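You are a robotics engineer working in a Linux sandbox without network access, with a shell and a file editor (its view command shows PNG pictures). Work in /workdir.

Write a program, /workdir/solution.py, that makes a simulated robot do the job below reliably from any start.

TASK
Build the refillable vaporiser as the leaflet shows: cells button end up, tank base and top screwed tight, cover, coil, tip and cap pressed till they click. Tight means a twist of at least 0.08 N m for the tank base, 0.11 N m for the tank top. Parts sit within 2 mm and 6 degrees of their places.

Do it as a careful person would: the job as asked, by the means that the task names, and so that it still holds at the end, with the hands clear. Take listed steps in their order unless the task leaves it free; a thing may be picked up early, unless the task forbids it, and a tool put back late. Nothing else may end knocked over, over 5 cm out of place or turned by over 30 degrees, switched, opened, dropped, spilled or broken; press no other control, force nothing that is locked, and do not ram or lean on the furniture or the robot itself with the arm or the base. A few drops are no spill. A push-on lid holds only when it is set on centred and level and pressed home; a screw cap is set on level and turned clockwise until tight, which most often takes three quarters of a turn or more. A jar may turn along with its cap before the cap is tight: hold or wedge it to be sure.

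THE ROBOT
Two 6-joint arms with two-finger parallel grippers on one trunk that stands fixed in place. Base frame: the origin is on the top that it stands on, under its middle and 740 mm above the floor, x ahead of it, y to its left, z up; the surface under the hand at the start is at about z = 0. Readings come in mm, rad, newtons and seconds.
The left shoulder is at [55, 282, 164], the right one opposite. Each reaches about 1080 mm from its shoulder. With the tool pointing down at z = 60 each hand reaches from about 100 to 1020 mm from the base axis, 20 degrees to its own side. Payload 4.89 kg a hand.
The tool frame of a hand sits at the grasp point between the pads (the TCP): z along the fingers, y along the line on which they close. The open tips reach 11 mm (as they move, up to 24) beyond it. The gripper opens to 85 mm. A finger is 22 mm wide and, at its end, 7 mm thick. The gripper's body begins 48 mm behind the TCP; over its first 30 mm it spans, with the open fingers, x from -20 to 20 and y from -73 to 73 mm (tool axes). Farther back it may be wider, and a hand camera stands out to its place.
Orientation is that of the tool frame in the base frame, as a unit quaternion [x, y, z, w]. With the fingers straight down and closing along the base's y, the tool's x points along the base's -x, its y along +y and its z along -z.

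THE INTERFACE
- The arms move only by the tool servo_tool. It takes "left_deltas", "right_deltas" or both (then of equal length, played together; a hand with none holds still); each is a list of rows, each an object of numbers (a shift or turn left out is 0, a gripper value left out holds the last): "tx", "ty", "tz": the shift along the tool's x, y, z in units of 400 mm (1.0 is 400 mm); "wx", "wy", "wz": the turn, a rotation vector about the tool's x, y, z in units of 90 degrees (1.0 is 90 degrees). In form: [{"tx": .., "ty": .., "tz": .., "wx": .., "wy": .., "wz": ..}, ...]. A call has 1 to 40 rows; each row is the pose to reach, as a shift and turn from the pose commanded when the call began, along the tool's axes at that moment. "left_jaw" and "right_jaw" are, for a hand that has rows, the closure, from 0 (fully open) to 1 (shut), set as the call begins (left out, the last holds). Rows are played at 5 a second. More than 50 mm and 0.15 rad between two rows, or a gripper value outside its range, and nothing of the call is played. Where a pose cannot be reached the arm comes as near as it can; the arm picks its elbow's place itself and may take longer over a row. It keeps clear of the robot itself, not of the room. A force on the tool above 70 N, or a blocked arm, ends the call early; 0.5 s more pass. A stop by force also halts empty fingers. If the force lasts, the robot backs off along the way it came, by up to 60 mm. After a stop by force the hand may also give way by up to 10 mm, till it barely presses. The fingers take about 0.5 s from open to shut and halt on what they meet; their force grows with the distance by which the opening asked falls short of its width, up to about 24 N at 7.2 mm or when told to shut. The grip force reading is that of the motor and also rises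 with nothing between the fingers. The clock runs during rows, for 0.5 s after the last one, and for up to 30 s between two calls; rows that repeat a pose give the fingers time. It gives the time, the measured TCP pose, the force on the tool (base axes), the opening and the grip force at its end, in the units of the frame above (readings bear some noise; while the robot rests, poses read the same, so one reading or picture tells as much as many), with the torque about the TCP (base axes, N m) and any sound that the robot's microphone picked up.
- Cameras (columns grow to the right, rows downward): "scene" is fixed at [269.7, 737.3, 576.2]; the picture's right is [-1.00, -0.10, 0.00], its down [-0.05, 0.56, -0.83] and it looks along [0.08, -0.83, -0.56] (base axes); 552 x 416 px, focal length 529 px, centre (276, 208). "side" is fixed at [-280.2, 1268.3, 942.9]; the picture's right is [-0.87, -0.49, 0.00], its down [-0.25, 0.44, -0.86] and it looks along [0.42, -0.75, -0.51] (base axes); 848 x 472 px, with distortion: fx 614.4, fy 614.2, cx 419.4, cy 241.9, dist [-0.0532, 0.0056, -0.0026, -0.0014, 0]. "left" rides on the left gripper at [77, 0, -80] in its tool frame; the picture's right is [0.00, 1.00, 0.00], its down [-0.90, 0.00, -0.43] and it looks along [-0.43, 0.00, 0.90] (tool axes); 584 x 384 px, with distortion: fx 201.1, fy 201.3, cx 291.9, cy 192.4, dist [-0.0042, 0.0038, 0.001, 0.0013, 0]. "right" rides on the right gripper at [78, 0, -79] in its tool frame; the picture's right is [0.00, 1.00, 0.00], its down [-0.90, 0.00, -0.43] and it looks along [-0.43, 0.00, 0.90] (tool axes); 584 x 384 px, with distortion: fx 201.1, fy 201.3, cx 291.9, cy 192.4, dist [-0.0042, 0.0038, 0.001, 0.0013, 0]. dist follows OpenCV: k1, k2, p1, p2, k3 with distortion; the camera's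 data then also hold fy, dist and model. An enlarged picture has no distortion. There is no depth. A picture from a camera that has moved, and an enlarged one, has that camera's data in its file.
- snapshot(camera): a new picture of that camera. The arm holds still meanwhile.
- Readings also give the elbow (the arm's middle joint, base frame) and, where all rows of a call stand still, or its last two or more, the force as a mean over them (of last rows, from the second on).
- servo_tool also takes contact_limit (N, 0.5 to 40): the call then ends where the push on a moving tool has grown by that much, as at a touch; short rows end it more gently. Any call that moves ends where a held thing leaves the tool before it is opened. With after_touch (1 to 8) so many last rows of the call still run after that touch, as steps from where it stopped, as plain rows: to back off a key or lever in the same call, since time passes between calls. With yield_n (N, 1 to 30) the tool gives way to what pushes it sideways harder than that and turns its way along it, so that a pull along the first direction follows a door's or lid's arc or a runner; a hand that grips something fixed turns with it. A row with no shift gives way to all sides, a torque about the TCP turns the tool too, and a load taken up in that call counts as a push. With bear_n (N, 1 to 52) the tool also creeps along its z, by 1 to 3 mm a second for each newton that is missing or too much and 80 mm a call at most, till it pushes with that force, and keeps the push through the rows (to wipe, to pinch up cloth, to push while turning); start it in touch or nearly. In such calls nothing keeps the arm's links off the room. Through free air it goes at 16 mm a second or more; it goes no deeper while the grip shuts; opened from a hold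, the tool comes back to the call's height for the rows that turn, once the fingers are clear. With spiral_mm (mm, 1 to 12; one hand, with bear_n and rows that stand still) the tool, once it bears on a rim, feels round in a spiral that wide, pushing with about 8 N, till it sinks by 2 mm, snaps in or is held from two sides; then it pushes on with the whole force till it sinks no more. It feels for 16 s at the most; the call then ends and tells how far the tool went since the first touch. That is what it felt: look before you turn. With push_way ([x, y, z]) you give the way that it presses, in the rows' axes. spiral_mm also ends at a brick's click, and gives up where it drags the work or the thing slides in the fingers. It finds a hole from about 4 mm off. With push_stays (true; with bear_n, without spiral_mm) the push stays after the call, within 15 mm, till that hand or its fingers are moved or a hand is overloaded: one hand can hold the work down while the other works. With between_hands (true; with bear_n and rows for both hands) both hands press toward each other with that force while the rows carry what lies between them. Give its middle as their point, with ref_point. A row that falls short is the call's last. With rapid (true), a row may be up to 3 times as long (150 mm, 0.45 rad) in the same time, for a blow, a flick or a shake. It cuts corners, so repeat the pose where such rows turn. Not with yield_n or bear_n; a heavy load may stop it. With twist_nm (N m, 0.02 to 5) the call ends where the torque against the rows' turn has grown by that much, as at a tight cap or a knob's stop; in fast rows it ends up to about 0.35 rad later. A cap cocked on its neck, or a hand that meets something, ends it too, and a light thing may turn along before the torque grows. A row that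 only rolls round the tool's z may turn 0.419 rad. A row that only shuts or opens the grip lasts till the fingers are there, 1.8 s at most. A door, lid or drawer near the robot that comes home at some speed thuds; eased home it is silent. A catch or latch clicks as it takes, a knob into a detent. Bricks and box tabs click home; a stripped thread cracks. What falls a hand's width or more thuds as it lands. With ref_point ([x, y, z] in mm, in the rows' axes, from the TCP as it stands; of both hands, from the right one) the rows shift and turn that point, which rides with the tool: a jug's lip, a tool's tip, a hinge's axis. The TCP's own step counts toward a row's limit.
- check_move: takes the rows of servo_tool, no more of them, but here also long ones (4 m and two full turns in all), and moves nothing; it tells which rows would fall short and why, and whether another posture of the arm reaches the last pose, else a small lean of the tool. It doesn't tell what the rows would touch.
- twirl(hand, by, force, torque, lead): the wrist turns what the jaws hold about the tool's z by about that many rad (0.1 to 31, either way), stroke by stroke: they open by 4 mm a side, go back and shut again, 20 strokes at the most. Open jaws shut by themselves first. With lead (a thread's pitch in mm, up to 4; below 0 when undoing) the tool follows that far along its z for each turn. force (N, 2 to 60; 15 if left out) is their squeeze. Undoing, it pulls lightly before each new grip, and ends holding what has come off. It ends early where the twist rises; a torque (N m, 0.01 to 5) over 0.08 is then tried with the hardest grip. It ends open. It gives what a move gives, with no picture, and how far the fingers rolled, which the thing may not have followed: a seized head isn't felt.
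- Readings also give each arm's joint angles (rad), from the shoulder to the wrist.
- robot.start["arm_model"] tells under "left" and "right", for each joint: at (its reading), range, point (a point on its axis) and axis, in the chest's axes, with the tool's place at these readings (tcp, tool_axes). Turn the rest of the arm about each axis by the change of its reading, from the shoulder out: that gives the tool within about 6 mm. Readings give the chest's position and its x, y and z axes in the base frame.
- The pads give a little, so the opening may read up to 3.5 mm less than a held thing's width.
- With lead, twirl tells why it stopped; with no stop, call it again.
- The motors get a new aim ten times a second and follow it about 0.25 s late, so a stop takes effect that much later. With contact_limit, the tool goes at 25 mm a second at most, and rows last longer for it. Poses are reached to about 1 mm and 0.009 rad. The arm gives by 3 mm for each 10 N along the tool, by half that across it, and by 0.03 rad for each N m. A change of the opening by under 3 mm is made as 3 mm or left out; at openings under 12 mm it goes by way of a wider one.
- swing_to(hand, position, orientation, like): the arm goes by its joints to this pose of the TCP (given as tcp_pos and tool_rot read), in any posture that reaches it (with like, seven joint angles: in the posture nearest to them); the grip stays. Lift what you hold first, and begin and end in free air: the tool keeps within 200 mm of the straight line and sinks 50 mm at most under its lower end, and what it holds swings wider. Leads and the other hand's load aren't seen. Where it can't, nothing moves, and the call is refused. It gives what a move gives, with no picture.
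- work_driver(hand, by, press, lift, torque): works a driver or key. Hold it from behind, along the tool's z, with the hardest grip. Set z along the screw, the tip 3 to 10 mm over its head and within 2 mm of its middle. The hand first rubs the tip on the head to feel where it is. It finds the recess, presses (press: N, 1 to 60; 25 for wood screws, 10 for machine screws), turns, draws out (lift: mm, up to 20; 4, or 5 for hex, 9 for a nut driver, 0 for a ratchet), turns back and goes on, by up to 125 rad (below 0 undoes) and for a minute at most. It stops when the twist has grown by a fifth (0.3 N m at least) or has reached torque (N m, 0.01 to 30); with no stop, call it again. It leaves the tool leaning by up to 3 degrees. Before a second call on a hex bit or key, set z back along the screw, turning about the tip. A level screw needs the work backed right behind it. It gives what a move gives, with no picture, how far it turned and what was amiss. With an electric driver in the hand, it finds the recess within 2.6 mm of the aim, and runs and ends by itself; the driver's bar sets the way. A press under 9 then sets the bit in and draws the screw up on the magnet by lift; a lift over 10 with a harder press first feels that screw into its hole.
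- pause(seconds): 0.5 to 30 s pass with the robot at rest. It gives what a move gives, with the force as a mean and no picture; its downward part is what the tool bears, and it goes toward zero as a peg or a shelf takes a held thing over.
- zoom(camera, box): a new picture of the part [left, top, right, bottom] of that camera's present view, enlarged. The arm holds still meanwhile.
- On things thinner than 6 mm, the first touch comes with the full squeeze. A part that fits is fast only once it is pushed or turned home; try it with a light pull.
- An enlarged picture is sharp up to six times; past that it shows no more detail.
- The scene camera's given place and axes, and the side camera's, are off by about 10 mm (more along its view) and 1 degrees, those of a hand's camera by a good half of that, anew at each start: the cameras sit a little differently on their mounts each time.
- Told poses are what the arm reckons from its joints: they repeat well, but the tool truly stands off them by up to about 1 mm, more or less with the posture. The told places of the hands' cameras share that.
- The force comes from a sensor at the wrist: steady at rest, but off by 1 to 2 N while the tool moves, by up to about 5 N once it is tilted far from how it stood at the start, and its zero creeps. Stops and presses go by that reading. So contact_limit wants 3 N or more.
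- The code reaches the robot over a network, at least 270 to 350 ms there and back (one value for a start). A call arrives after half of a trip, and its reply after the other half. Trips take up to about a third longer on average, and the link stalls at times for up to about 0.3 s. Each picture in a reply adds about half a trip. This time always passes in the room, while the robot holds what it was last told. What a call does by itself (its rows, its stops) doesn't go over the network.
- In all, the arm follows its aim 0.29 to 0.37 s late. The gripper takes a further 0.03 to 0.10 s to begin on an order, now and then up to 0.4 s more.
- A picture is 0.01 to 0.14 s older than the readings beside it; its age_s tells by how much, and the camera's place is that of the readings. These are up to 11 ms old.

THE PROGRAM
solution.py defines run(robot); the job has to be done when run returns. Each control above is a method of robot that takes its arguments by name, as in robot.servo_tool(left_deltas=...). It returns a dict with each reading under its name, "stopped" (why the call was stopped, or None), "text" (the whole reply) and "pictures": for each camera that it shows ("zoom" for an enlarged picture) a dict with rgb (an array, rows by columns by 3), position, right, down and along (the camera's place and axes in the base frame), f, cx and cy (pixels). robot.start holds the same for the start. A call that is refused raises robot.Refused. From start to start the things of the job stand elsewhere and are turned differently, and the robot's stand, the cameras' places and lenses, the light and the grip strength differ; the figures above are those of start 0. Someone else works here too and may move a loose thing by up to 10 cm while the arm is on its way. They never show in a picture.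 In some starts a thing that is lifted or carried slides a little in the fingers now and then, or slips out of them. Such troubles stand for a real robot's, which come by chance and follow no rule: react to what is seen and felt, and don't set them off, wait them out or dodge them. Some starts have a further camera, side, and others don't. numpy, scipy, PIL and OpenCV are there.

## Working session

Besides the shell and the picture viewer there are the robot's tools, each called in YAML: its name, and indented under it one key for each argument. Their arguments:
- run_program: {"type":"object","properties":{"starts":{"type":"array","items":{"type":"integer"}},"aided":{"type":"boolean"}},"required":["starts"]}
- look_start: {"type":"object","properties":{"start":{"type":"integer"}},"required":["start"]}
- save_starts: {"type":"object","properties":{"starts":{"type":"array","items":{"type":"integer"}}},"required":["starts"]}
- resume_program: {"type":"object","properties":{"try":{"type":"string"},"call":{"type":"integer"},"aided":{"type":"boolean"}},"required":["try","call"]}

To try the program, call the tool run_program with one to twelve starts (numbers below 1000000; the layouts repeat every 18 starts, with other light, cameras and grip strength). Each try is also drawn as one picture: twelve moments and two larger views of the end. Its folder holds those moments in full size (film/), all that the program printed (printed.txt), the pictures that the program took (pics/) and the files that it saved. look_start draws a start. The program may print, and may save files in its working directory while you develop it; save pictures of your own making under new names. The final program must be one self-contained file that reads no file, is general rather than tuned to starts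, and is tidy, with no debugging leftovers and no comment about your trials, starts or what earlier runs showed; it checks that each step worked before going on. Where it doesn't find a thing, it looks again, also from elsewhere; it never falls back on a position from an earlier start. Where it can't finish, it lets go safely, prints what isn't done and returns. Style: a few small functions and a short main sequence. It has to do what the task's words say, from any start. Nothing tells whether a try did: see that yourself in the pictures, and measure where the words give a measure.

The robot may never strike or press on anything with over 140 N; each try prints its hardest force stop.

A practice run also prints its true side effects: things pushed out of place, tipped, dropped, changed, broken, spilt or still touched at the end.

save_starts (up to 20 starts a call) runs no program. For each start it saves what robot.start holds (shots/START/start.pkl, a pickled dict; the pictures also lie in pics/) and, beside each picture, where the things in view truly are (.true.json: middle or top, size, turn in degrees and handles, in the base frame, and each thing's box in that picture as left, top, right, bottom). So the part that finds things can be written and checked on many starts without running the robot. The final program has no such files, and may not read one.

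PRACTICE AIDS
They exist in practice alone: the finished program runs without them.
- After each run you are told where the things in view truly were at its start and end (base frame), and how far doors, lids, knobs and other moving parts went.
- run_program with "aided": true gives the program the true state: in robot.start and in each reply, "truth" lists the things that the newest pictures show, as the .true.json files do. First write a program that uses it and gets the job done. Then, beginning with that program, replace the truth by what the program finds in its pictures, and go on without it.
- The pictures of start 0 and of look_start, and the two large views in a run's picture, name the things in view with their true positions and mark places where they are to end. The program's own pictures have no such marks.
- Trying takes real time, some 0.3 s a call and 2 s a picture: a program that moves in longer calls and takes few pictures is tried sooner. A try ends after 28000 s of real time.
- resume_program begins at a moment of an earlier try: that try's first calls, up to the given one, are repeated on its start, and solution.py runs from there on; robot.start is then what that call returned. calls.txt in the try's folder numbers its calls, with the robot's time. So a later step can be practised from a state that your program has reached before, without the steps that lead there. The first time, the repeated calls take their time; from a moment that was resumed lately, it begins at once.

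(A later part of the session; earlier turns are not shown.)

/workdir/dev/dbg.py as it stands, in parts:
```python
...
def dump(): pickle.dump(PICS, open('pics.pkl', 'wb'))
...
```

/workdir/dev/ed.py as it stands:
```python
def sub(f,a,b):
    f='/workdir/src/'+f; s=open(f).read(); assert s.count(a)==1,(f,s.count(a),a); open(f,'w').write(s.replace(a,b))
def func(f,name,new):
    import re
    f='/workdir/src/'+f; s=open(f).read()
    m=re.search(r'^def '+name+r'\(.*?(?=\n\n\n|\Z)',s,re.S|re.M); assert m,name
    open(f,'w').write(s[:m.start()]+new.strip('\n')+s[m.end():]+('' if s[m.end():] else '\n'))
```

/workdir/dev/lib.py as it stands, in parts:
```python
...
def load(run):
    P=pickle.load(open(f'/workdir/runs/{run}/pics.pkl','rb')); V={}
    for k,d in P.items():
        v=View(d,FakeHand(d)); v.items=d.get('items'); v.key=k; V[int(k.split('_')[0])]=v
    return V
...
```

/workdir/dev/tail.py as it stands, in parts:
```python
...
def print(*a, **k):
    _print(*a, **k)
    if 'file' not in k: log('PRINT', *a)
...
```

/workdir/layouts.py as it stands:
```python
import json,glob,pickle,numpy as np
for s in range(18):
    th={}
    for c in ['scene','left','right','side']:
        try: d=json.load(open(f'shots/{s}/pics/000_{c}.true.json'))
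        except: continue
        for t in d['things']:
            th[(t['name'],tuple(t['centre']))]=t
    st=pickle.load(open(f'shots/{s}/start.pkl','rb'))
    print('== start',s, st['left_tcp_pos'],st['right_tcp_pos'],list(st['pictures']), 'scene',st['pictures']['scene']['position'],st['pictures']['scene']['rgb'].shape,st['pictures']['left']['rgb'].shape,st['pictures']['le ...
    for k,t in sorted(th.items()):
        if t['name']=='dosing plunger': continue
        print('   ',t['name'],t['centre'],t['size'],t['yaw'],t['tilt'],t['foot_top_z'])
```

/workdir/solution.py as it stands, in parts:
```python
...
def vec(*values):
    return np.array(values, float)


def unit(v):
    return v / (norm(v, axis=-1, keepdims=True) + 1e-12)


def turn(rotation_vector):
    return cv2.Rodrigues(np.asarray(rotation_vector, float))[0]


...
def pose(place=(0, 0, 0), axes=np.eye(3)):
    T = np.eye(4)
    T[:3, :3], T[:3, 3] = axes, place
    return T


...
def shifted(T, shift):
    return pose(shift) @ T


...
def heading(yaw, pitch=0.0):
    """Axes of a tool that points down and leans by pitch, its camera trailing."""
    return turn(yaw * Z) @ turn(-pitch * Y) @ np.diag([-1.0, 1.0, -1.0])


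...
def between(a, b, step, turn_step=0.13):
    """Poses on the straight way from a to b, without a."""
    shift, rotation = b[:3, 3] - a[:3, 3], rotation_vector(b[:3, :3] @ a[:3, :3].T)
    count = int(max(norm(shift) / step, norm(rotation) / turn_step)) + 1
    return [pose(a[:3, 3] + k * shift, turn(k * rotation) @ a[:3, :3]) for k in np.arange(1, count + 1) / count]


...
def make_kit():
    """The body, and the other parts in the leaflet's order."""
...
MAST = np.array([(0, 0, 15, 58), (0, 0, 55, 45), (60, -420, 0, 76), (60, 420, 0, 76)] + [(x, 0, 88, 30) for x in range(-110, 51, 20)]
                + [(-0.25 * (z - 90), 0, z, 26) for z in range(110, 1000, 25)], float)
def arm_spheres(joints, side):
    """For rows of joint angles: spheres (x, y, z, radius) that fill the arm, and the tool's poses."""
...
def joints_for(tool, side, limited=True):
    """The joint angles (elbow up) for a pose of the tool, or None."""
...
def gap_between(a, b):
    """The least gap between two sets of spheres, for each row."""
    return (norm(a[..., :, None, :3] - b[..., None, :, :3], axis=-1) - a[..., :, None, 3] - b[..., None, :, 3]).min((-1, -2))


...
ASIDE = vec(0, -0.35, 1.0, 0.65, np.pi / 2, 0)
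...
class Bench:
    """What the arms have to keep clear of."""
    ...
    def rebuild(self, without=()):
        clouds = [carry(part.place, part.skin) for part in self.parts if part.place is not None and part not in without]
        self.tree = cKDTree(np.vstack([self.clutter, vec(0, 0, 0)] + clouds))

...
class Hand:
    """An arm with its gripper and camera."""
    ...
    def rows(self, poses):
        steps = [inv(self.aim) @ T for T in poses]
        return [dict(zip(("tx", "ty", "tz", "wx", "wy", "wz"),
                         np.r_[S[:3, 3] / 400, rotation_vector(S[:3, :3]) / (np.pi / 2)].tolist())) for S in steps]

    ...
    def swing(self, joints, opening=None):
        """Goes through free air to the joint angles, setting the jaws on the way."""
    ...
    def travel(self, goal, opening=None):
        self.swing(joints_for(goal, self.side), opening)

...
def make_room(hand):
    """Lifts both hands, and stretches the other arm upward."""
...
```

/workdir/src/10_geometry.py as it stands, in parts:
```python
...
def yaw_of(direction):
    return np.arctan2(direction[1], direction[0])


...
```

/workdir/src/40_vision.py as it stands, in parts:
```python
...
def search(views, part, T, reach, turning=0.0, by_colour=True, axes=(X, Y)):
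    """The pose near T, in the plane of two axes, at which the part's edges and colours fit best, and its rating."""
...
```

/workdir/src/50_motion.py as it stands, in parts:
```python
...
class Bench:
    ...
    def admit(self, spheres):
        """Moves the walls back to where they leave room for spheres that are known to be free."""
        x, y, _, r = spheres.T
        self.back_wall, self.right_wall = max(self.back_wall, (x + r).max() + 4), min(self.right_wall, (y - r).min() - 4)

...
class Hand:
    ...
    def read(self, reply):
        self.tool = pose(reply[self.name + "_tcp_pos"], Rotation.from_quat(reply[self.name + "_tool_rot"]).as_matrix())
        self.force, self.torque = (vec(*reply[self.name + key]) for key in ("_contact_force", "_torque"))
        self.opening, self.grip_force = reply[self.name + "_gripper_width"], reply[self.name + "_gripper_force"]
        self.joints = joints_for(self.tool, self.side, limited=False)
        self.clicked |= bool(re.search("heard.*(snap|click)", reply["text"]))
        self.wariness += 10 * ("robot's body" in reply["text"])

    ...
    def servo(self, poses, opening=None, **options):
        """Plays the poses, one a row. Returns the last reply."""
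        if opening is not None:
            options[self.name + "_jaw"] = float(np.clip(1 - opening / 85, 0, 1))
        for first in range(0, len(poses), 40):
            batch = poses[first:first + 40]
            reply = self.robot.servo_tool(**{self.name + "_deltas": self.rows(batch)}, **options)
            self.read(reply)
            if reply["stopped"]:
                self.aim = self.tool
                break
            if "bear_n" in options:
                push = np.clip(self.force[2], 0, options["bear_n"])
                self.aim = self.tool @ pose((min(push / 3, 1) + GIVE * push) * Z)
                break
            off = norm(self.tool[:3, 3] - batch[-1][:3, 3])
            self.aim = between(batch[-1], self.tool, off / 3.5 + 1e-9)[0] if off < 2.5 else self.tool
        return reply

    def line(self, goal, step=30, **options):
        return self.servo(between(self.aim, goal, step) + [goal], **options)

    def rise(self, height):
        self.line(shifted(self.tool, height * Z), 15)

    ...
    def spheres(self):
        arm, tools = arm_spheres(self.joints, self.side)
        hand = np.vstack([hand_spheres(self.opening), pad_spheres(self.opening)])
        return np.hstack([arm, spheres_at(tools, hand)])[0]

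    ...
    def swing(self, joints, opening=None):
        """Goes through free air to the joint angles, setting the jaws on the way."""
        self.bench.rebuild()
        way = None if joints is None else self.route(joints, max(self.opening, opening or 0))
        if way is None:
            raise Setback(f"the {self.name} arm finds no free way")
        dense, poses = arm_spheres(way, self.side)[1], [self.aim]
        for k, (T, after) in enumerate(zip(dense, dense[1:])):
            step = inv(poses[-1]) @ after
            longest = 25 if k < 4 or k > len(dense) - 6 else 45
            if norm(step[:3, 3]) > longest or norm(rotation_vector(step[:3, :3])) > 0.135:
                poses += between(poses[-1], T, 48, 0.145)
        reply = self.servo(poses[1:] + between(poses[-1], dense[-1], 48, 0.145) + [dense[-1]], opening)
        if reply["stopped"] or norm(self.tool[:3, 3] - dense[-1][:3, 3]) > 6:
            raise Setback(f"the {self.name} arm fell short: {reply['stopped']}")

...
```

```bash
cd /workdir && cat >> dev/s5.py <<'EOF'
print('=====')
def cap2(T,p):
    s=np.linspace(p[0],p[1],12); P=T[:,None,:3,3]+T[:,None,:3,2]*s[:,None]+T[:,None,:3,0]*p[5]
    z=np.clip(P[...,2],p[2],p[3]); return np.sqrt((P[...,0]-60)**2+(P[...,1]+420)**2+(P[...,2]-z)**2).min(1)-p[4]
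for name,TT,p0 in(('body',Tb,(-150,-30,0,60,130,0.1)),('other',T2,(-150,-30,100,170,130,0.1))):
    loss=lambda p: np.minimum(np.logaddexp(0,cap2(TT,p)/2),8).sum()*3+np.logaddexp(0,-cap2(To,p)/2).sum()
    r=minimize(loss,p0,method='Nelder-Mead',options=dict(maxiter=4000)); r=minimize(loss,r.x+1,method='Nelder-Mead',options=dict(maxiter=4000))
    print(name,r.x,r.fun,np.percentile(cap2(TT,r.x),[0,10,50,80,90,100]),np.percentile(cap2(To,r.x),[0,1,5,10]))
    g=cap2(TT,r.x)
    for k in np.argsort(-g)[:8]: print('  ',round(g[k]),TT[k][:3,3].round(),TT[k][:3,2].round(2),TT[k][:3,0].round(2))
EOF
python3 dev/s5.py | sed -n '/=====/,$p'
```

```text
=====
body [-6844.08   -37.07    -1.02    49.09   153.57     6.96] 515.5615561378808 [-23.62 -10.33  -1.18   4.21   7.47  80.86] [-20.3  -11.35  -3.88   1.09]
   81 [ 191. -350.  196.] [-0.18  0.29 -0.94] [ 0.5  -0.8  -0.34]
   11 [ 196. -449.   70.] [-0.42 -0.27 -0.87] [ 0.6   0.63 -0.49]
   8 [  12. -270.   55.] [-0.57 -0.11 -0.81] [-0.82  0.01  0.58]
   8 [  82. -257.   42.] [-0.55  0.3  -0.78] [-0.67  0.39  0.63]
   8 [ 161. -299.   40.] [ 0. -0. -1.] [-0.64  0.77 -0.  ]
   8 [ 134. -305.   59.] [-0.86 -0.12 -0.5 ] [-0.51  0.13  0.85]
   8 [ 177. -312.   45.] [ 0.39 -0.32 -0.87] [-0.6   0.63 -0.5 ]
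   7 [  12. -274.   48.] [ 0. -0. -1.] [ 0.73  0.69 -0.  ]
other [  -78.47   -90.51 -4008.15   166.99   146.22    13.97] 1704.906435526788 [-33.56 -16.27  -2.65   6.34  12.71  87.87] [-27.57 -23.79 -12.35  -5.34]
   88 [ 182. -157.   43.] [ 0.47  0.58 -0.66] [0.33 0.58 0.75]
   74 [   5. -276.  252.] [ 0.05  0.28 -0.96] [0.12 0.95 0.28]
   70 [  44. -190.  203.] [ 0.32  0.63 -0.71] [0.22 0.67 0.71]
   56 [ 158. -194.   37.] [ 0.39  0.49 -0.78] [0.47 0.62 0.63]
   49 [  90. -170.   44.] [-0.21  0.75 -0.62] [-0.17  0.6   0.78]
   46 [ 247. -275.   42.] [ 0.52  0.33 -0.79] [0.63 0.47 0.62]
   39 [ -11. -250.  176.] [ 0.17  0.27 -0.95] [-0.63 -0.71 -0.32]
   31 [  58. -317.  246.] [ 0.31  0.13 -0.94] [-0.88 -0.33 -0.34]
```

```bash
cd /workdir && grep -n "grasp building\|SHORT\|out of reach\|PRINT" runs/026_start7/log.txt | sed -n '1,200p' | cut -c1-250 | tail -32; python3 layouts.py 2>/dev/null | grep -A14 "start 7 "
```

```text
506:  grasp building=False pitch 20>20 w 12.0 at [ 155.7 -383.    26.5] yaw -210
512:  grasp building=False pitch 20>20 w 12.0 at [ 155.8 -382.8   26.5] yaw -213
515:   #421 t901 l10 jaw=24 p 160.4 -378.1 96.5 F 0.5 -0.2 0.1 Tz 0.04 w 24.0 0.0 left hand out of reach, approached as far as the arm can: row 3 (row 3: the arm would meet the robot's body; s
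516:PRINT Setback: the left arm fell short: None
544:  grasp building=False pitch 20>-70 w 12.0 at [ 156.4 -383.6   26.5] yaw -211
550:  grasp building=False pitch 20>-70 w 12.0 at [ 155.8 -382.7   26.5] yaw -213
553:   #469 t1002 l10 jaw=24 p 161.1 -377.6 97.1 F 0.9 0.3 -0.4 Tz 0.07 w 24.0 0.1 left hand out of reach, approached as far as the arm can: row 3 (row 3: the arm would meet the robot's body; s
554:PRINT Setback: the left arm fell short: None
582:  grasp building=False pitch 20>20 w 12.0 at [ 155.9 -383.2   26.5] yaw -212
588:  grasp building=False pitch 20>20 w 12.0 at [ 155.9 -382.9   26.5] yaw -213
591:   #517 t1109 l10 jaw=24 p 161.5 -377.7 96.8 F 0.8 0.2 -0.3 Tz 0.07 w 24.0 0.1 left hand out of reach, approached as far as the arm can: row 3 (row 3: the arm would meet the robot's body; s
592:PRINT Setback: the left arm fell short: None
620:  grasp building=False pitch 20>20 w 12.0 at [ 155.7 -383.2   26.5] yaw -215
626:  grasp building=False pitch 20>20 w 12.0 at [ 156.  -382.8   26.5] yaw -212
629:   #565 t1217 l9 jaw=24 p 162.7 -377.9 95.4 F 0.8 0.5 -0.7 Tz 0.07 w 24.3 0.0 left hand out of reach, approached as far as the arm can: row 2 (row 2: the arm would meet the robot's body; s
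630:PRINT Setback: the left arm fell short: None
658:  grasp building=False pitch 20>20 w 12.0 at [ 155.2 -383.    26.5] yaw -214
664:  grasp building=False pitch 20>20 w 12.0 at [ 155.8 -382.7   26.5] yaw -214
666:PRINT Setback: the left arm finds no free way
674:  grasp building=False pitch 20>20 w 12.0 at [ 155.8 -382.7   26.5] yaw -214
680:  grasp building=False pitch 20>20 w 12.0 at [ 155.9 -383.1   26.5] yaw -212
683:   #620 t1344 l9 jaw=24 p 163.2 -378 95.8 F 0.5 0.6 -0.3 Tz 0.08 w 24.3 0.0 left hand out of reach, approached as far as the arm can: row 2 (row 2: the arm would meet the robot's body; s
684:PRINT Setback: the left arm fell short: None
692:  grasp building=False pitch 20>20 w 12.0 at [ 155.9 -383.1   26.5] yaw -212
699:  grasp building=False pitch 20>20 w 12.0 at [ 156.2 -382.5   26.5] yaw -213
702:   #630 t1384 l10 jaw=24 p 162.1 -377.3 96.1 F 0.7 0.5 -0.7 Tz 0.08 w 24.3 0.1 left hand out of reach, approached as far as the arm can: row 3 (row 3: the arm would meet the robot's body; s
703:PRINT Setback: the left arm fell short: None
731:  grasp building=False pitch -55>-55 w 27.0 at [ 158.3 -368.4   24.3] yaw 55
737:  grasp building=False pitch 20>20 w 12.0 at [ 156.  -382.7   26.5] yaw -213
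739:   #677 t1484 l40 jaw=24 p 168.3 -376.5 84.7 F 0.6 0.3 -0.5 Tz 0.07 w 24.0 0.0 left hand out of reach, approached as far as the arm can: row 38 (row 38: the arm would meet the robot's body;
741:PRINT Setback: row 1 steps farther than a row can; nothing moved
744:PRINT Not done: coil, seal ring, tube, tank top, drip tip, dust cap
== start 7 [466.7, 86.7, 362.1] [616.5, -479.6, 298.0] ['scene', 'right', 'left', 'side'] scene [  11.1 -133.8 1065.9] (416, 552, 3) (384, 584, 3) 201.1 [0.1, -0.1, 164.1]
    air ring [284.0, -229.0, 17.0] [31.0, 31.0, 7.0] -90.0 0 [14.0, 21.0]
    battery cell [214.0, 96.0, 33.0] [18.0, 18.0, 65.0] 111.0 0 [0.0, 65.0]
    battery cell [388.0, 10.0, 33.0] [18.0, 18.0, 65.0] -75.0 0 [0.0, 65.0]
    cell cover [346.0, -57.0, 8.0] [51.0, 32.0, 16.0] 32.0 0 [0.0, 16.0]
    drip tip [166.0, -191.0, 8.0] [15.0, 15.0, 22.0] -119.0 90 [0.0, 15.0]
    dust cap [270.0, -456.0, 7.0] [21.0, 21.0, 14.0] 73.0 0 [0.0, 14.0]
    heating coil [151.0, -380.0, 6.0] [12.0, 12.0, 27.0] 56.0 90 [0.0, 12.0]
    leaflet [555.0, -7.0, 133.0] [420.0, 193.0, 265.0] -83.0 0 [0.0, 265.0]
    seal ring [284.0, -281.0, 16.0] [29.0, 29.0, 4.0] -90.0 0 [14.0, 18.0]
    tank base [254.0, -2.0, 15.0] [30.0, 30.0, 30.0] -172.0 0 [0.0, 31.0]
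    tank top [236.0, -152.0, 12.0] [30.0, 30.0, 24.0] -179.0 0 [0.0, 24.0]
    tank tube [269.0, 62.0, 13.0] [28.0, 28.0, 26.0] -67.0 0 [0.0, 26.0]
    vaporiser body [160.0, 22.0, 38.0] [84.0, 32.0, 76.0] 24.0 0 [0.0, 76.0]
== start 8 [567.1, 350.1, 334.3] [542.3, -143.1, 371.0] ['scene', 'right', 'left', 'side'] scene [-101.   -33.7 1032.8] (416, 552, 3) (384, 584, 3) 201.1 [0.0, -0.0, 164.0]
```

```bash
cd /workdir && cat > dev/tail_probe.py <<'EOF'

import pickle
def run(robot):
    body, *parts = make_kit()
    bench = Bench([body, *parts])
    hand, other = Hand(robot, "left", bench), Hand(robot, "right", bench)
    hand.other, other.other = other, hand
    bench.rebuild(); make_room(hand)
    rng = np.random.default_rng(1); out = []
    def probe(h, count):
        while count:
            tilt, az = np.radians(rng.uniform(0, 88)), rng.normal(0, .9)
            out_dir = turn(rng.uniform(.0, .9) * Z) @ X
            z = -np.cos(tilt) * Z - np.sin(tilt) * (turn(az * Z) @ out_dir)
            x = unit(np.cross(z, rng.normal(size=3))) if rng.random() < .4 else unit(np.cross(np.cross(Z, z), z)) * -1
            if x[2] < -.1: x = -x
            R = np.c_[x, np.cross(z, x), z]
            poses = [pose(vec(60, -420, rng.uniform(12, 30)) * 1 + out_dir * d, R) for d in [0]]
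            poses = [shifted(poses[0], out_dir * d) for d in np.linspace(190, 74, 30)]
            js = [joints_for(T, h.side) for T in poses[:1]]
            if js[0] is None: continue
            way = np.linspace(h.joints, js[0], 11)[1:]
            arm, tools = arm_spheres(way, h.side)
            if gap_between(arm[:, 4:11], MAST[13:]).min() < 42: continue
            w = rng.choice([24, 24, 85])
            try: r = robot.check_move(**{h.name + '_deltas': h.rows(list(tools) + poses)})
            except robot.Refused as e: r = dict(text='REFUSED ' + str(e))
            out.append((h.name, poses, r['text'])); count -= 1
    hand.travel(pose((400, -300, 200), heading(-3.0)), 24)
    probe(hand, 300)
    hand.swing(ASIDE)
    other.travel(pose((400, -350, 200), heading(-3.0)), 24)
    probe(other, 150)
    pickle.dump(out, open('probe.pkl', 'wb'))
EOF
cat src/*.py dev/tail_probe.py > solution.py
```

```text
(no output)
```

run_program:
  starts: [7]
  aided: true

```text
start 7: the program crashed; ended at 128 s after 308 calls; force stops 0; side effects: none; picture: runs/028_start7/film.png
truly, at the start (base frame, mm): vaporiser body middle [160.0, 22.0, 38.0], turned 24.0 degrees; battery cell middle [388.0, 10.0, 33.0], turned -75.0 degrees; battery cell middle [214.0, 96.0, 33.0], turned 111.0 degrees; air ring middle [284.0, -229.0, 17.0], turned -90.0 degrees; seal ring middle [284.0, -281.0, 16.0], turned -90.0 degrees; tank tube middle [269.0, 62.0, 13.0], turned -67.0 degrees; cell cover middle [346.0, -57.0, 8.0], turned 32.0 degrees; tank base middle [254.0, -2.0, 15.0], turned -172.0 degrees; heating coil middle [151.0, -380.0, 6.0], turned 56.0 degrees; tank top middle [236.0, -152.0, 12.0], turned -179.0 degrees; drip tip middle [166.0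, -191.0, 8.0], turned -119.0 degrees; dust cap middle [270.0, -456.0, 7.0], turned 73.0 degrees; leaflet middle [555.0, -7.0, 133.0], turned -83.0 degrees; dosing plunger middle [334.0, 256.0, 63.0], turned -90.0 degrees; dosing plunger middle [334.0, 300.0, 63.0], turned -90.0 degrees; dosing plunger middle [334.0, 344.0, 63.0], turned -90.0 degrees
truly, at the end (base frame, mm): vaporiser body middle [160.0, 22.0, 38.0], turned 24.0 degrees; battery cell middle [388.0, 10.0, 33.0], turned -75.0 degrees; battery cell middle [214.0, 96.0, 33.0], turned 111.0 degrees; air ring middle [284.0, -229.0, 17.0], turned -90.0 degrees; seal ring middle [284.0, -281.0, 16.0], turned -90.0 degrees; tank tube middle [269.0, 62.0, 13.0], turned -67.0 degrees; cell cover middle [346.0, -57.0, 8.0], turned 32.0 degrees; tank base middle [254.0, -2.0, 15.0], turned -172.0 degrees; heating coil middle [151.0, -380.0, 6.0], turned 56.0 degrees; tank top middle [236.0, -152.0, 12.0], turned -179.0 degrees; drip tip middle [166.0, -191.0, 8.0], turned -119.0 degrees; dust cap middle [270.0, -456.0, 7.0], turned 73.0 degrees
Traceback (most recent call last):
  File "solution.py", line 1629, in run
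    other.travel(pose((400, -350, 200), heading(-3.0)), 24)
    ~~~~~~~~~~~~^^^^^^^^^^^^^^^^^^^^^^^^^^^^^^^^^^^^^^^^^^^
  File "solution.py", line 972, in travel
    self.swing(joints_for(goal, self.side), opening)
    ~~~~~~~~~~^^^^^^^^^^^^^^^^^^^^^^^^^^^^^^^^^^^^^^
  File "solution.py", line 967, in swing
    reply = self.servo(poses[1:] + between(poses[-1], dense[-1], 48, 0.145) + [dense[-1]], opening)
  File "solution.py", line 842, in servo
    reply = self.robot.servo_tool(**{self.name + "_deltas": self.rows(batch)}, **options)
Refused: row 1 steps farther than a row can; nothing moved
```

```bash
cd /workdir && tail -5 runs/028_start7/calls.txt | cut -c1-300; cat > /tmp/e.py <<'EOF'
exec(open('/workdir/dev/ed.py').read())
sub('50_motion.py','''            if reply["stopped"]:
                self.aim = self.tool
                break
''','''            off = norm(self.tool[:3, 3] - batch[-1][:3, 3])
            if reply["stopped"] or off > 4.5 and "bear_n" not in options:
                self.aim = self.tool
                break
''')
sub('50_motion.py','''            off = norm(self.tool[:3, 3] - batch[-1][:3, 3])
            self.aim = between''','''            self.aim = between''')
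sub('50_motion.py','longest = 25 if k < 4 or k > len(dense) - 6 else 45','longest = 25 if k < 4 or k > len(dense) - 6 else 43')
sub('50_motion.py','poses += between(poses[-1], T, 48, 0.145)','poses += between(poses[-1], T, 45, 0.14)')
sub('50_motion.py','between(poses[-1], dense[-1], 48, 0.145)','between(poses[-1], dense[-1], 45, 0.14)')
sub('50_motion.py','> 0.135:','> 0.13:')
s=open('/workdir/dev/tail_probe.py').read()
s=s.replace("bench.rebuild(); make_room(hand)\n","\n")
s=s[:s.index("    hand.travel(pose((400, -300")]+'''    bench.rebuild(); bench.admit(np.vstack([hand.spheres(), other.spheres()]))
    other.rise(70); hand.swing(ASIDE)
    other.line(pose((450, -400, 330), other.tool[:3, :3]))
    probe(other, 150)
    pickle.dump(out, open('probe.pkl', 'wb'))
    make_room(hand)
    hand.travel(pose((400, -300, 200), heading(-3.0)), 24)
    probe(hand, 300)
    pickle.dump(out, open('probe.pkl', 'wb'))
'''
open('/workdir/dev/tail_probe.py','w').write(s)
EOF
python3 /tmp/e.py; cat src/*.py dev/tail_probe.py > solution.py
```

```text
303 117.6 s check_move
304 117.9 s check_move
305 118.2 s check_move
306 125.7 s servo_tool
307 128.0 s servo_tool
```

run_program:
  starts: [7]
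  aided: true

```text
start 7: the program ran to its end; ended at 172 s after 458 calls; force stops 0; side effects: none; picture: runs/029_start7/film.png
truly, at the start (base frame, mm): vaporiser body middle [160.0, 22.0, 38.0], turned 24.0 degrees; battery cell middle [388.0, 10.0, 33.0], turned -75.0 degrees; battery cell middle [214.0, 96.0, 33.0], turned 111.0 degrees; air ring middle [284.0, -229.0, 17.0], turned -90.0 degrees; seal ring middle [284.0, -281.0, 16.0], turned -90.0 degrees; tank tube middle [269.0, 62.0, 13.0], turned -67.0 degrees; cell cover middle [346.0, -57.0, 8.0], turned 32.0 degrees; tank base middle [254.0, -2.0, 15.0], turned -172.0 degrees; heating coil middle [151.0, -380.0, 6.0], turned 56.0 degrees; tank top middle [236.0, -152.0, 12.0], turned -179.0 degrees; drip tip middle [166.0, -191.0, 8.0], turned -119.0 degrees; dust cap middle [270.0, -456.0, 7.0], turned 73.0 degrees; leaflet middle [555.0, -7.0, 133.0], turned -83.0 degrees; dosing plunger middle [334.0, 256.0, 63.0], turned -90.0 degrees; dosing plunger middle [334.0, 300.0, 63.0], turned -90.0 degrees; dosing plunger middle [334.0, 344.0, 63.0], turned -90.0 degrees
truly, at the end (base frame, mm): vaporiser body middle [160.0, 22.0, 38.0], turned 24.0 degrees; battery cell middle [388.0, 10.0, 33.0], turned -75.0 degrees; battery cell middle [214.0, 96.0, 33.0], turned 111.0 degrees; air ring middle [284.0, -229.0, 17.0], turned -90.0 degrees; seal ring middle [284.0, -281.0, 16.0], turned -90.0 degrees; tank tube middle [269.0, 62.0, 13.0], turned -67.0 degrees; cell cover middle [346.0, -57.0, 8.0], turned 32.0 degrees; tank base middle [254.0, -2.0, 15.0], turned -172.0 degrees; heating coil middle [151.0, -380.0, 6.0], turned 56.0 degrees; tank top middle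 [236.0, -152.0, 12.0], turned -179.0 degrees; drip tip middle [166.0, -191.0, 8.0], turned -119.0 degrees; dust cap middle [270.0, -456.0, 7.0], turned 73.0 degrees; leaflet middle [555.0, -7.0, 133.0], turned -83.0 degrees
```

```bash
cd /workdir && cat > dev/s7.py <<'EOF'
exec(open('/workdir/dev/lib.py').read())
import collections
out=pickle.load(open('/workdir/runs/029_start7/probe.pkl','rb'))
for name in('right','left'):
    rows=[]
    C=collections.Counter()
    for h,poses,t in out:
        if h!=name: continue
        m=re.search(r'\(row (\d+): ([^;]*)',t); k=int(m.group(1))-1 if m else 40; why=m.group(2)[-16:] if m else t[:20]
        C[why,k<11]+=1
        if k<11: continue
        T=poses[k-11]; d=norm(T[:2,3]-(60,-420)); o=unit(np.r_[T[:2,3]-(60,-420),0])
        rows.append((round(d),why,round(T[2,3]),round(np.degrees(np.arccos(-T[2,2]))),round(np.degrees(np.arccos(unit(np.r_[-T[:2,2],0])@o))),T[:3,0].round(1),round(T[:3,1]@o,1),round(np.degrees(yaw_of(o)))))
    print(name,C)
    for r in sorted(rows,key=lambda r:r[0])[:22]: print(r)
EOF
python3 dev/s7.py
```

```text
right Counter({("the robot's body", False): 139, ("the robot's body", True): 7, ('every row is in reac', False): 4})
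(74, 'every row is in reac', 13, 78, 23, array([-0.2, -0.1,  1. ]), np.float64(-0.4), 1)
(74, 'every row is in reac', 13, 81, 16, array([-0.1, -0.1,  1. ]), np.float64(-0.3), 30)
(74, 'every row is in reac', 13, 77, 9, array([-0.2, -0.1,  1. ]), np.float64(0.2), 34)
(74, 'every row is in reac', 13, 78, 6, array([-0.2, -0.1,  1. ]), np.float64(0.1), 48)
(78, "the robot's body", 23, 88, 66, array([-0.3, -0.4,  0.9]), np.float64(0.8), 31)
(78, "the robot's body", 13, 73, 16, array([-0.3, -0.1,  1. ]), np.float64(0.3), 34)
(86, "the robot's body", 13, 81, 34, array([-0.1, -0.1,  1. ]), np.float64(-0.6), 27)
(86, "the robot's body", 27, 72, 46, array([-0.8, -0.1,  0.6]), np.float64(-0.3), 41)
(86, "the robot's body", 25, 72, 29, array([-0.4, -0.3,  0.9]), np.float64(0.4), 13)
(86, "the robot's body", 15, 66, 24, array([-0.4, -0.2,  0.9]), np.float64(0.4), 50)
(94, "the robot's body", 13, 71, 63, array([-0.4, -0.3,  0.9]), np.float64(-0.7), 28)
(94, "the robot's body", 17, 46, 15, array([-0.3, -0.6,  0.7]), np.float64(-0.3), 50)
(94, "the robot's body", 17, 56, 33, array([-0.7, -0.4,  0.6]), np.float64(0.1), 4)
(94, "the robot's body", 24, 87, 7, array([-0., -0.,  1.]), np.float64(0.1), 52)
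(94, "the robot's body", 17, 45, 3, array([-0.5, -0.5,  0.7]), np.float64(-0.1), 41)
(98, "the robot's body", 13, 84, 17, array([-0. , -0.4,  0.9]), np.float64(0.2), 26)
(98, "the robot's body", 20, 77, 8, array([-0.2, -0.1,  1. ]), np.float64(0.1), 22)
(98, "the robot's body", 28, 86, 6, array([-0., -0.,  1.]), np.float64(0.1), 46)
(102, "the robot's body", 12, 42, 15, array([-0.7, -0.1,  0.7]), np.float64(0.3), 22)
(102, "the robot's body", 23, 67, 44, array([-0.7,  0.3,  0.6]), np.float64(-0.3), 7)
(102, "the robot's body", 21, 86, 34, array([-0.2, -0.9,  0.3]), np.float64(0.1), 25)
(102, "the robot's body", 28, 55, 12, array([-0.5, -0.3,  0.8]), np.float64(0.2), 46)
left Counter({('at the shoulder)', True): 159, ("the robot's body", False): 111, ('et the other arm', False): 30})
(86, "the robot's body", 13, 70, 32, array([-0.4, -0.1,  0.9]), np.float64(0.5), 28)
(94, "the robot's body", 13, 62, 26, array([-0.5, -0. ,  0.9]), np.float64(0.4), 30)
(102, "the robot's body", 15, 68, 45, array([-0.4,  0. ,  0.9]), np.float64(0.7), 43)
(106, "the robot's body", 19, 59, 41, array([-0.5, -0. ,  0.9]), np.float64(0.7), 45)
(106, "the robot's body", 28, 44, 19, array([-0.7, -0.1,  0.7]), np.float64(0.3), 27)
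(110, 'et the other arm', 21, 30, 10, array([-0.9, -0.1,  0.5]), np.float64(0.2), 16)
(110, "the robot's body", 23, 55, 27, array([-0.6,  0.1,  0.8]), np.float64(-0.2), 3)
(110, "the robot's body", 24, 45, 12, array([-0.7,  0. ,  0.7]), np.float64(0.2), 8)
(110, "the robot's body", 22, 57, 40, array([-0.5, -0. ,  0.8]), np.float64(0.6), 43)
(114, 'et the other arm', 15, 29, 25, array([-0.9,  0.1,  0.5]), np.float64(0.4), 17)
(114, "the robot's body", 23, 44, 40, array([-0.7, -0. ,  0.7]), np.float64(0.6), 42)
(114, "the robot's body", 14, 30, 10, array([-0.8,  0.3,  0.4]), np.float64(0.5), 22)
(114, "the robot's body", 22, 37, 31, array([ 0.7, -0.7,  0.1]), np.float64(-0.8), 19)
(114, "the robot's body", 22, 38, 35, array([-0.8,  0.1,  0.6]), np.float64(0.6), 28)
(114, 'et the other arm', 22, 29, 34, array([-0.9,  0. ,  0.5]), np.float64(0.6), 32)
(114, "the robot's body", 22, 50, 42, array([-0.6, -0. ,  0.8]), np.float64(0.7), 42)
(114, "the robot's body", 27, 65, 12, array([-0.4, -0. ,  0.9]), np.float64(0.2), 24)
(114, "the robot's body", 28, 48, 3, array([-0.7, -0. ,  0.7]), np.float64(0.1), 5)
(118, "the robot's body", 22, 43, 3, array([-0.4,  0.9,  0.2]), np.float64(0.7), 14)
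(118, "the robot's body", 28, 83, 13, array([-0.2,  0.6,  0.7]), np.float64(0.2), 23)
(118, "the robot's body", 19, 35, 55, array([ 1. , -0.3, -0. ]), np.float64(-0.4), 14)
(118, 'et the other arm', 26, 26, 33, array([-0.9,  0.1,  0.4]), np.float64(0.5), 25)
```

```bash
cd /workdir && cat > dev/s8.py <<'EOF'
exec(open('/workdir/dev/lib.py').read())
out=pickle.load(open('/workdir/runs/029_start7/probe.pkl','rb'))
D={}
for h,poses,t in out:
    m=re.search(r'\(row (\d+): ([^;]*)',t); k=int(m.group(1))-1 if m else 40
    if 11<=k<40: D.setdefault((h,m.group(2)[-4:]),[]).append((poses[k-11]+poses[k-10])/2)
def cap(T,p):
    s=np.linspace(p[0],p[1],12); P=T[:,None,:3,3]+T[:,None,:3,2]*s[:,None]+T[:,None,:3,0]*p[5]
    z=np.clip(P[...,2],0,p[3]); return np.sqrt((P[...,0]-60)**2+(P[...,1]+420)**2+(P[...,2]-z)**2).min(1)-p[4]
for key,T in D.items():
    T=vec(*T)
    r=least_squares(lambda p:cap(T,p),(-150,-50,0,60,130,0),loss='cauchy',f_scale=3); g=cap(T,r.x)
    print(key,len(T),r.x,np.percentile(g,[0,10,25,50,75,90,100]))
    for k in np.argsort(g)[[0,1,2,3,-4,-3,-2,-1]]: print('  ',round(g[k]),T[k][:3,3].round(),T[k][:3,2].round(2),T[k][:3,0].round(2))
EOF
python3 dev/s8.py
```

```text
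('right', 'body') 139 [ -105.95  7543.33 -2941.74   189.95   201.85   -13.16] [-45.37 -19.08  -7.23   0.45  11.69  18.68  28.47]
   -45 [ 125. -381.   23.] [-0.82  0.58 -0.04] [-0.31 -0.39  0.86]
   -40 [ 172. -414.   14.] [-0.01 -0.9  -0.43] [-0.64 -0.32  0.7 ]
   -32 [ 141. -377.   13.] [ 0.01 -0.95 -0.32] [-0.41 -0.3   0.86]
   -26 [ 133. -352.   20.] [-0.48 -0.39 -0.79] [-0.61 -0.5   0.62]
   24 [ 186. -350.   29.] [-0.16 -0.96 -0.21] [-0.04 -0.21  0.98]
   26 [ 195. -402.   22.] [-0.82  0.53 -0.21] [-0.17  0.11  0.98]
   28 [ 204. -300.   28.] [-0.42  0.06 -0.91] [-0.9   0.14  0.42]
   28 [ 155. -328.   15.] [-0.31 -0.92 -0.24] [ 0.17 -0.31  0.94]
('left', 'body') 111 [ -150.07   -79.2  11998.86   -77.6    230.23    -1.77] [-37.92 -13.16  -6.19  -0.79   2.75   5.85  13.04]
   -38 [ 134. -381.   13.] [-0.93  0.06 -0.35] [-0.35 -0.12  0.93]
   -30 [ 172. -391.   14.] [-0.42 -0.91 -0.06] [ 0.82 -0.4   0.42]
   -29 [ 134. -352.   15.] [-0.93  0.05 -0.37] [-0.37  0.02  0.93]
   -27 [ 139. -373.   13.] [-0.88 -0.07 -0.48] [-0.47 -0.04  0.88]
   10 [ 165. -354.   27.] [-0.8  -0.33 -0.5 ] [-0.6   0.56  0.58]
   10 [ 211. -401.   29.] [-0.02  0.07 -1.  ] [-0.29  0.96  0.08]
   12 [ 211. -400.   29.] [-0.05  0.1  -0.99] [-0.44  0.89  0.11]
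   13 [ 160. -306.   27.] [-0.13 -0.01 -0.99] [-0.81  0.57  0.1 ]
('left', ' arm') 30 [-150.13 -149.97  358.86 -312.48  506.23   37.05] [-12.19  -6.95  -2.27   0.03   2.87   7.21  11.04]
   -12 [ 208. -416.   13.] [-0.06  0.03 -1.  ] [-0.89  0.45  0.07]
   -8 [ 224. -411.   19.] [-0.  0. -1.] [-0.96  0.26  0.  ]
   -8 [ 180. -375.   13.] [-0.29  0.08 -0.95] [-0.92  0.26  0.3 ]
   -7 [ 223. -404.   17.] [-0.06  0.09 -0.99] [-1.    0.05  0.07]
   7 [ 224. -410.   29.] [-0.08  0.01 -1.  ] [-0.98  0.18  0.08]
   7 [ 165. -372.   29.] [-0.45  0.02 -0.89] [-0.89  0.05  0.45]
   7 [ 208. -415.   30.] [-0.12  0.06 -0.99] [-0.89  0.43  0.14]
   11 [ 178. -381.   29.] [-0.06 -0.   -1.  ] [ 0.82  0.57 -0.05]
```

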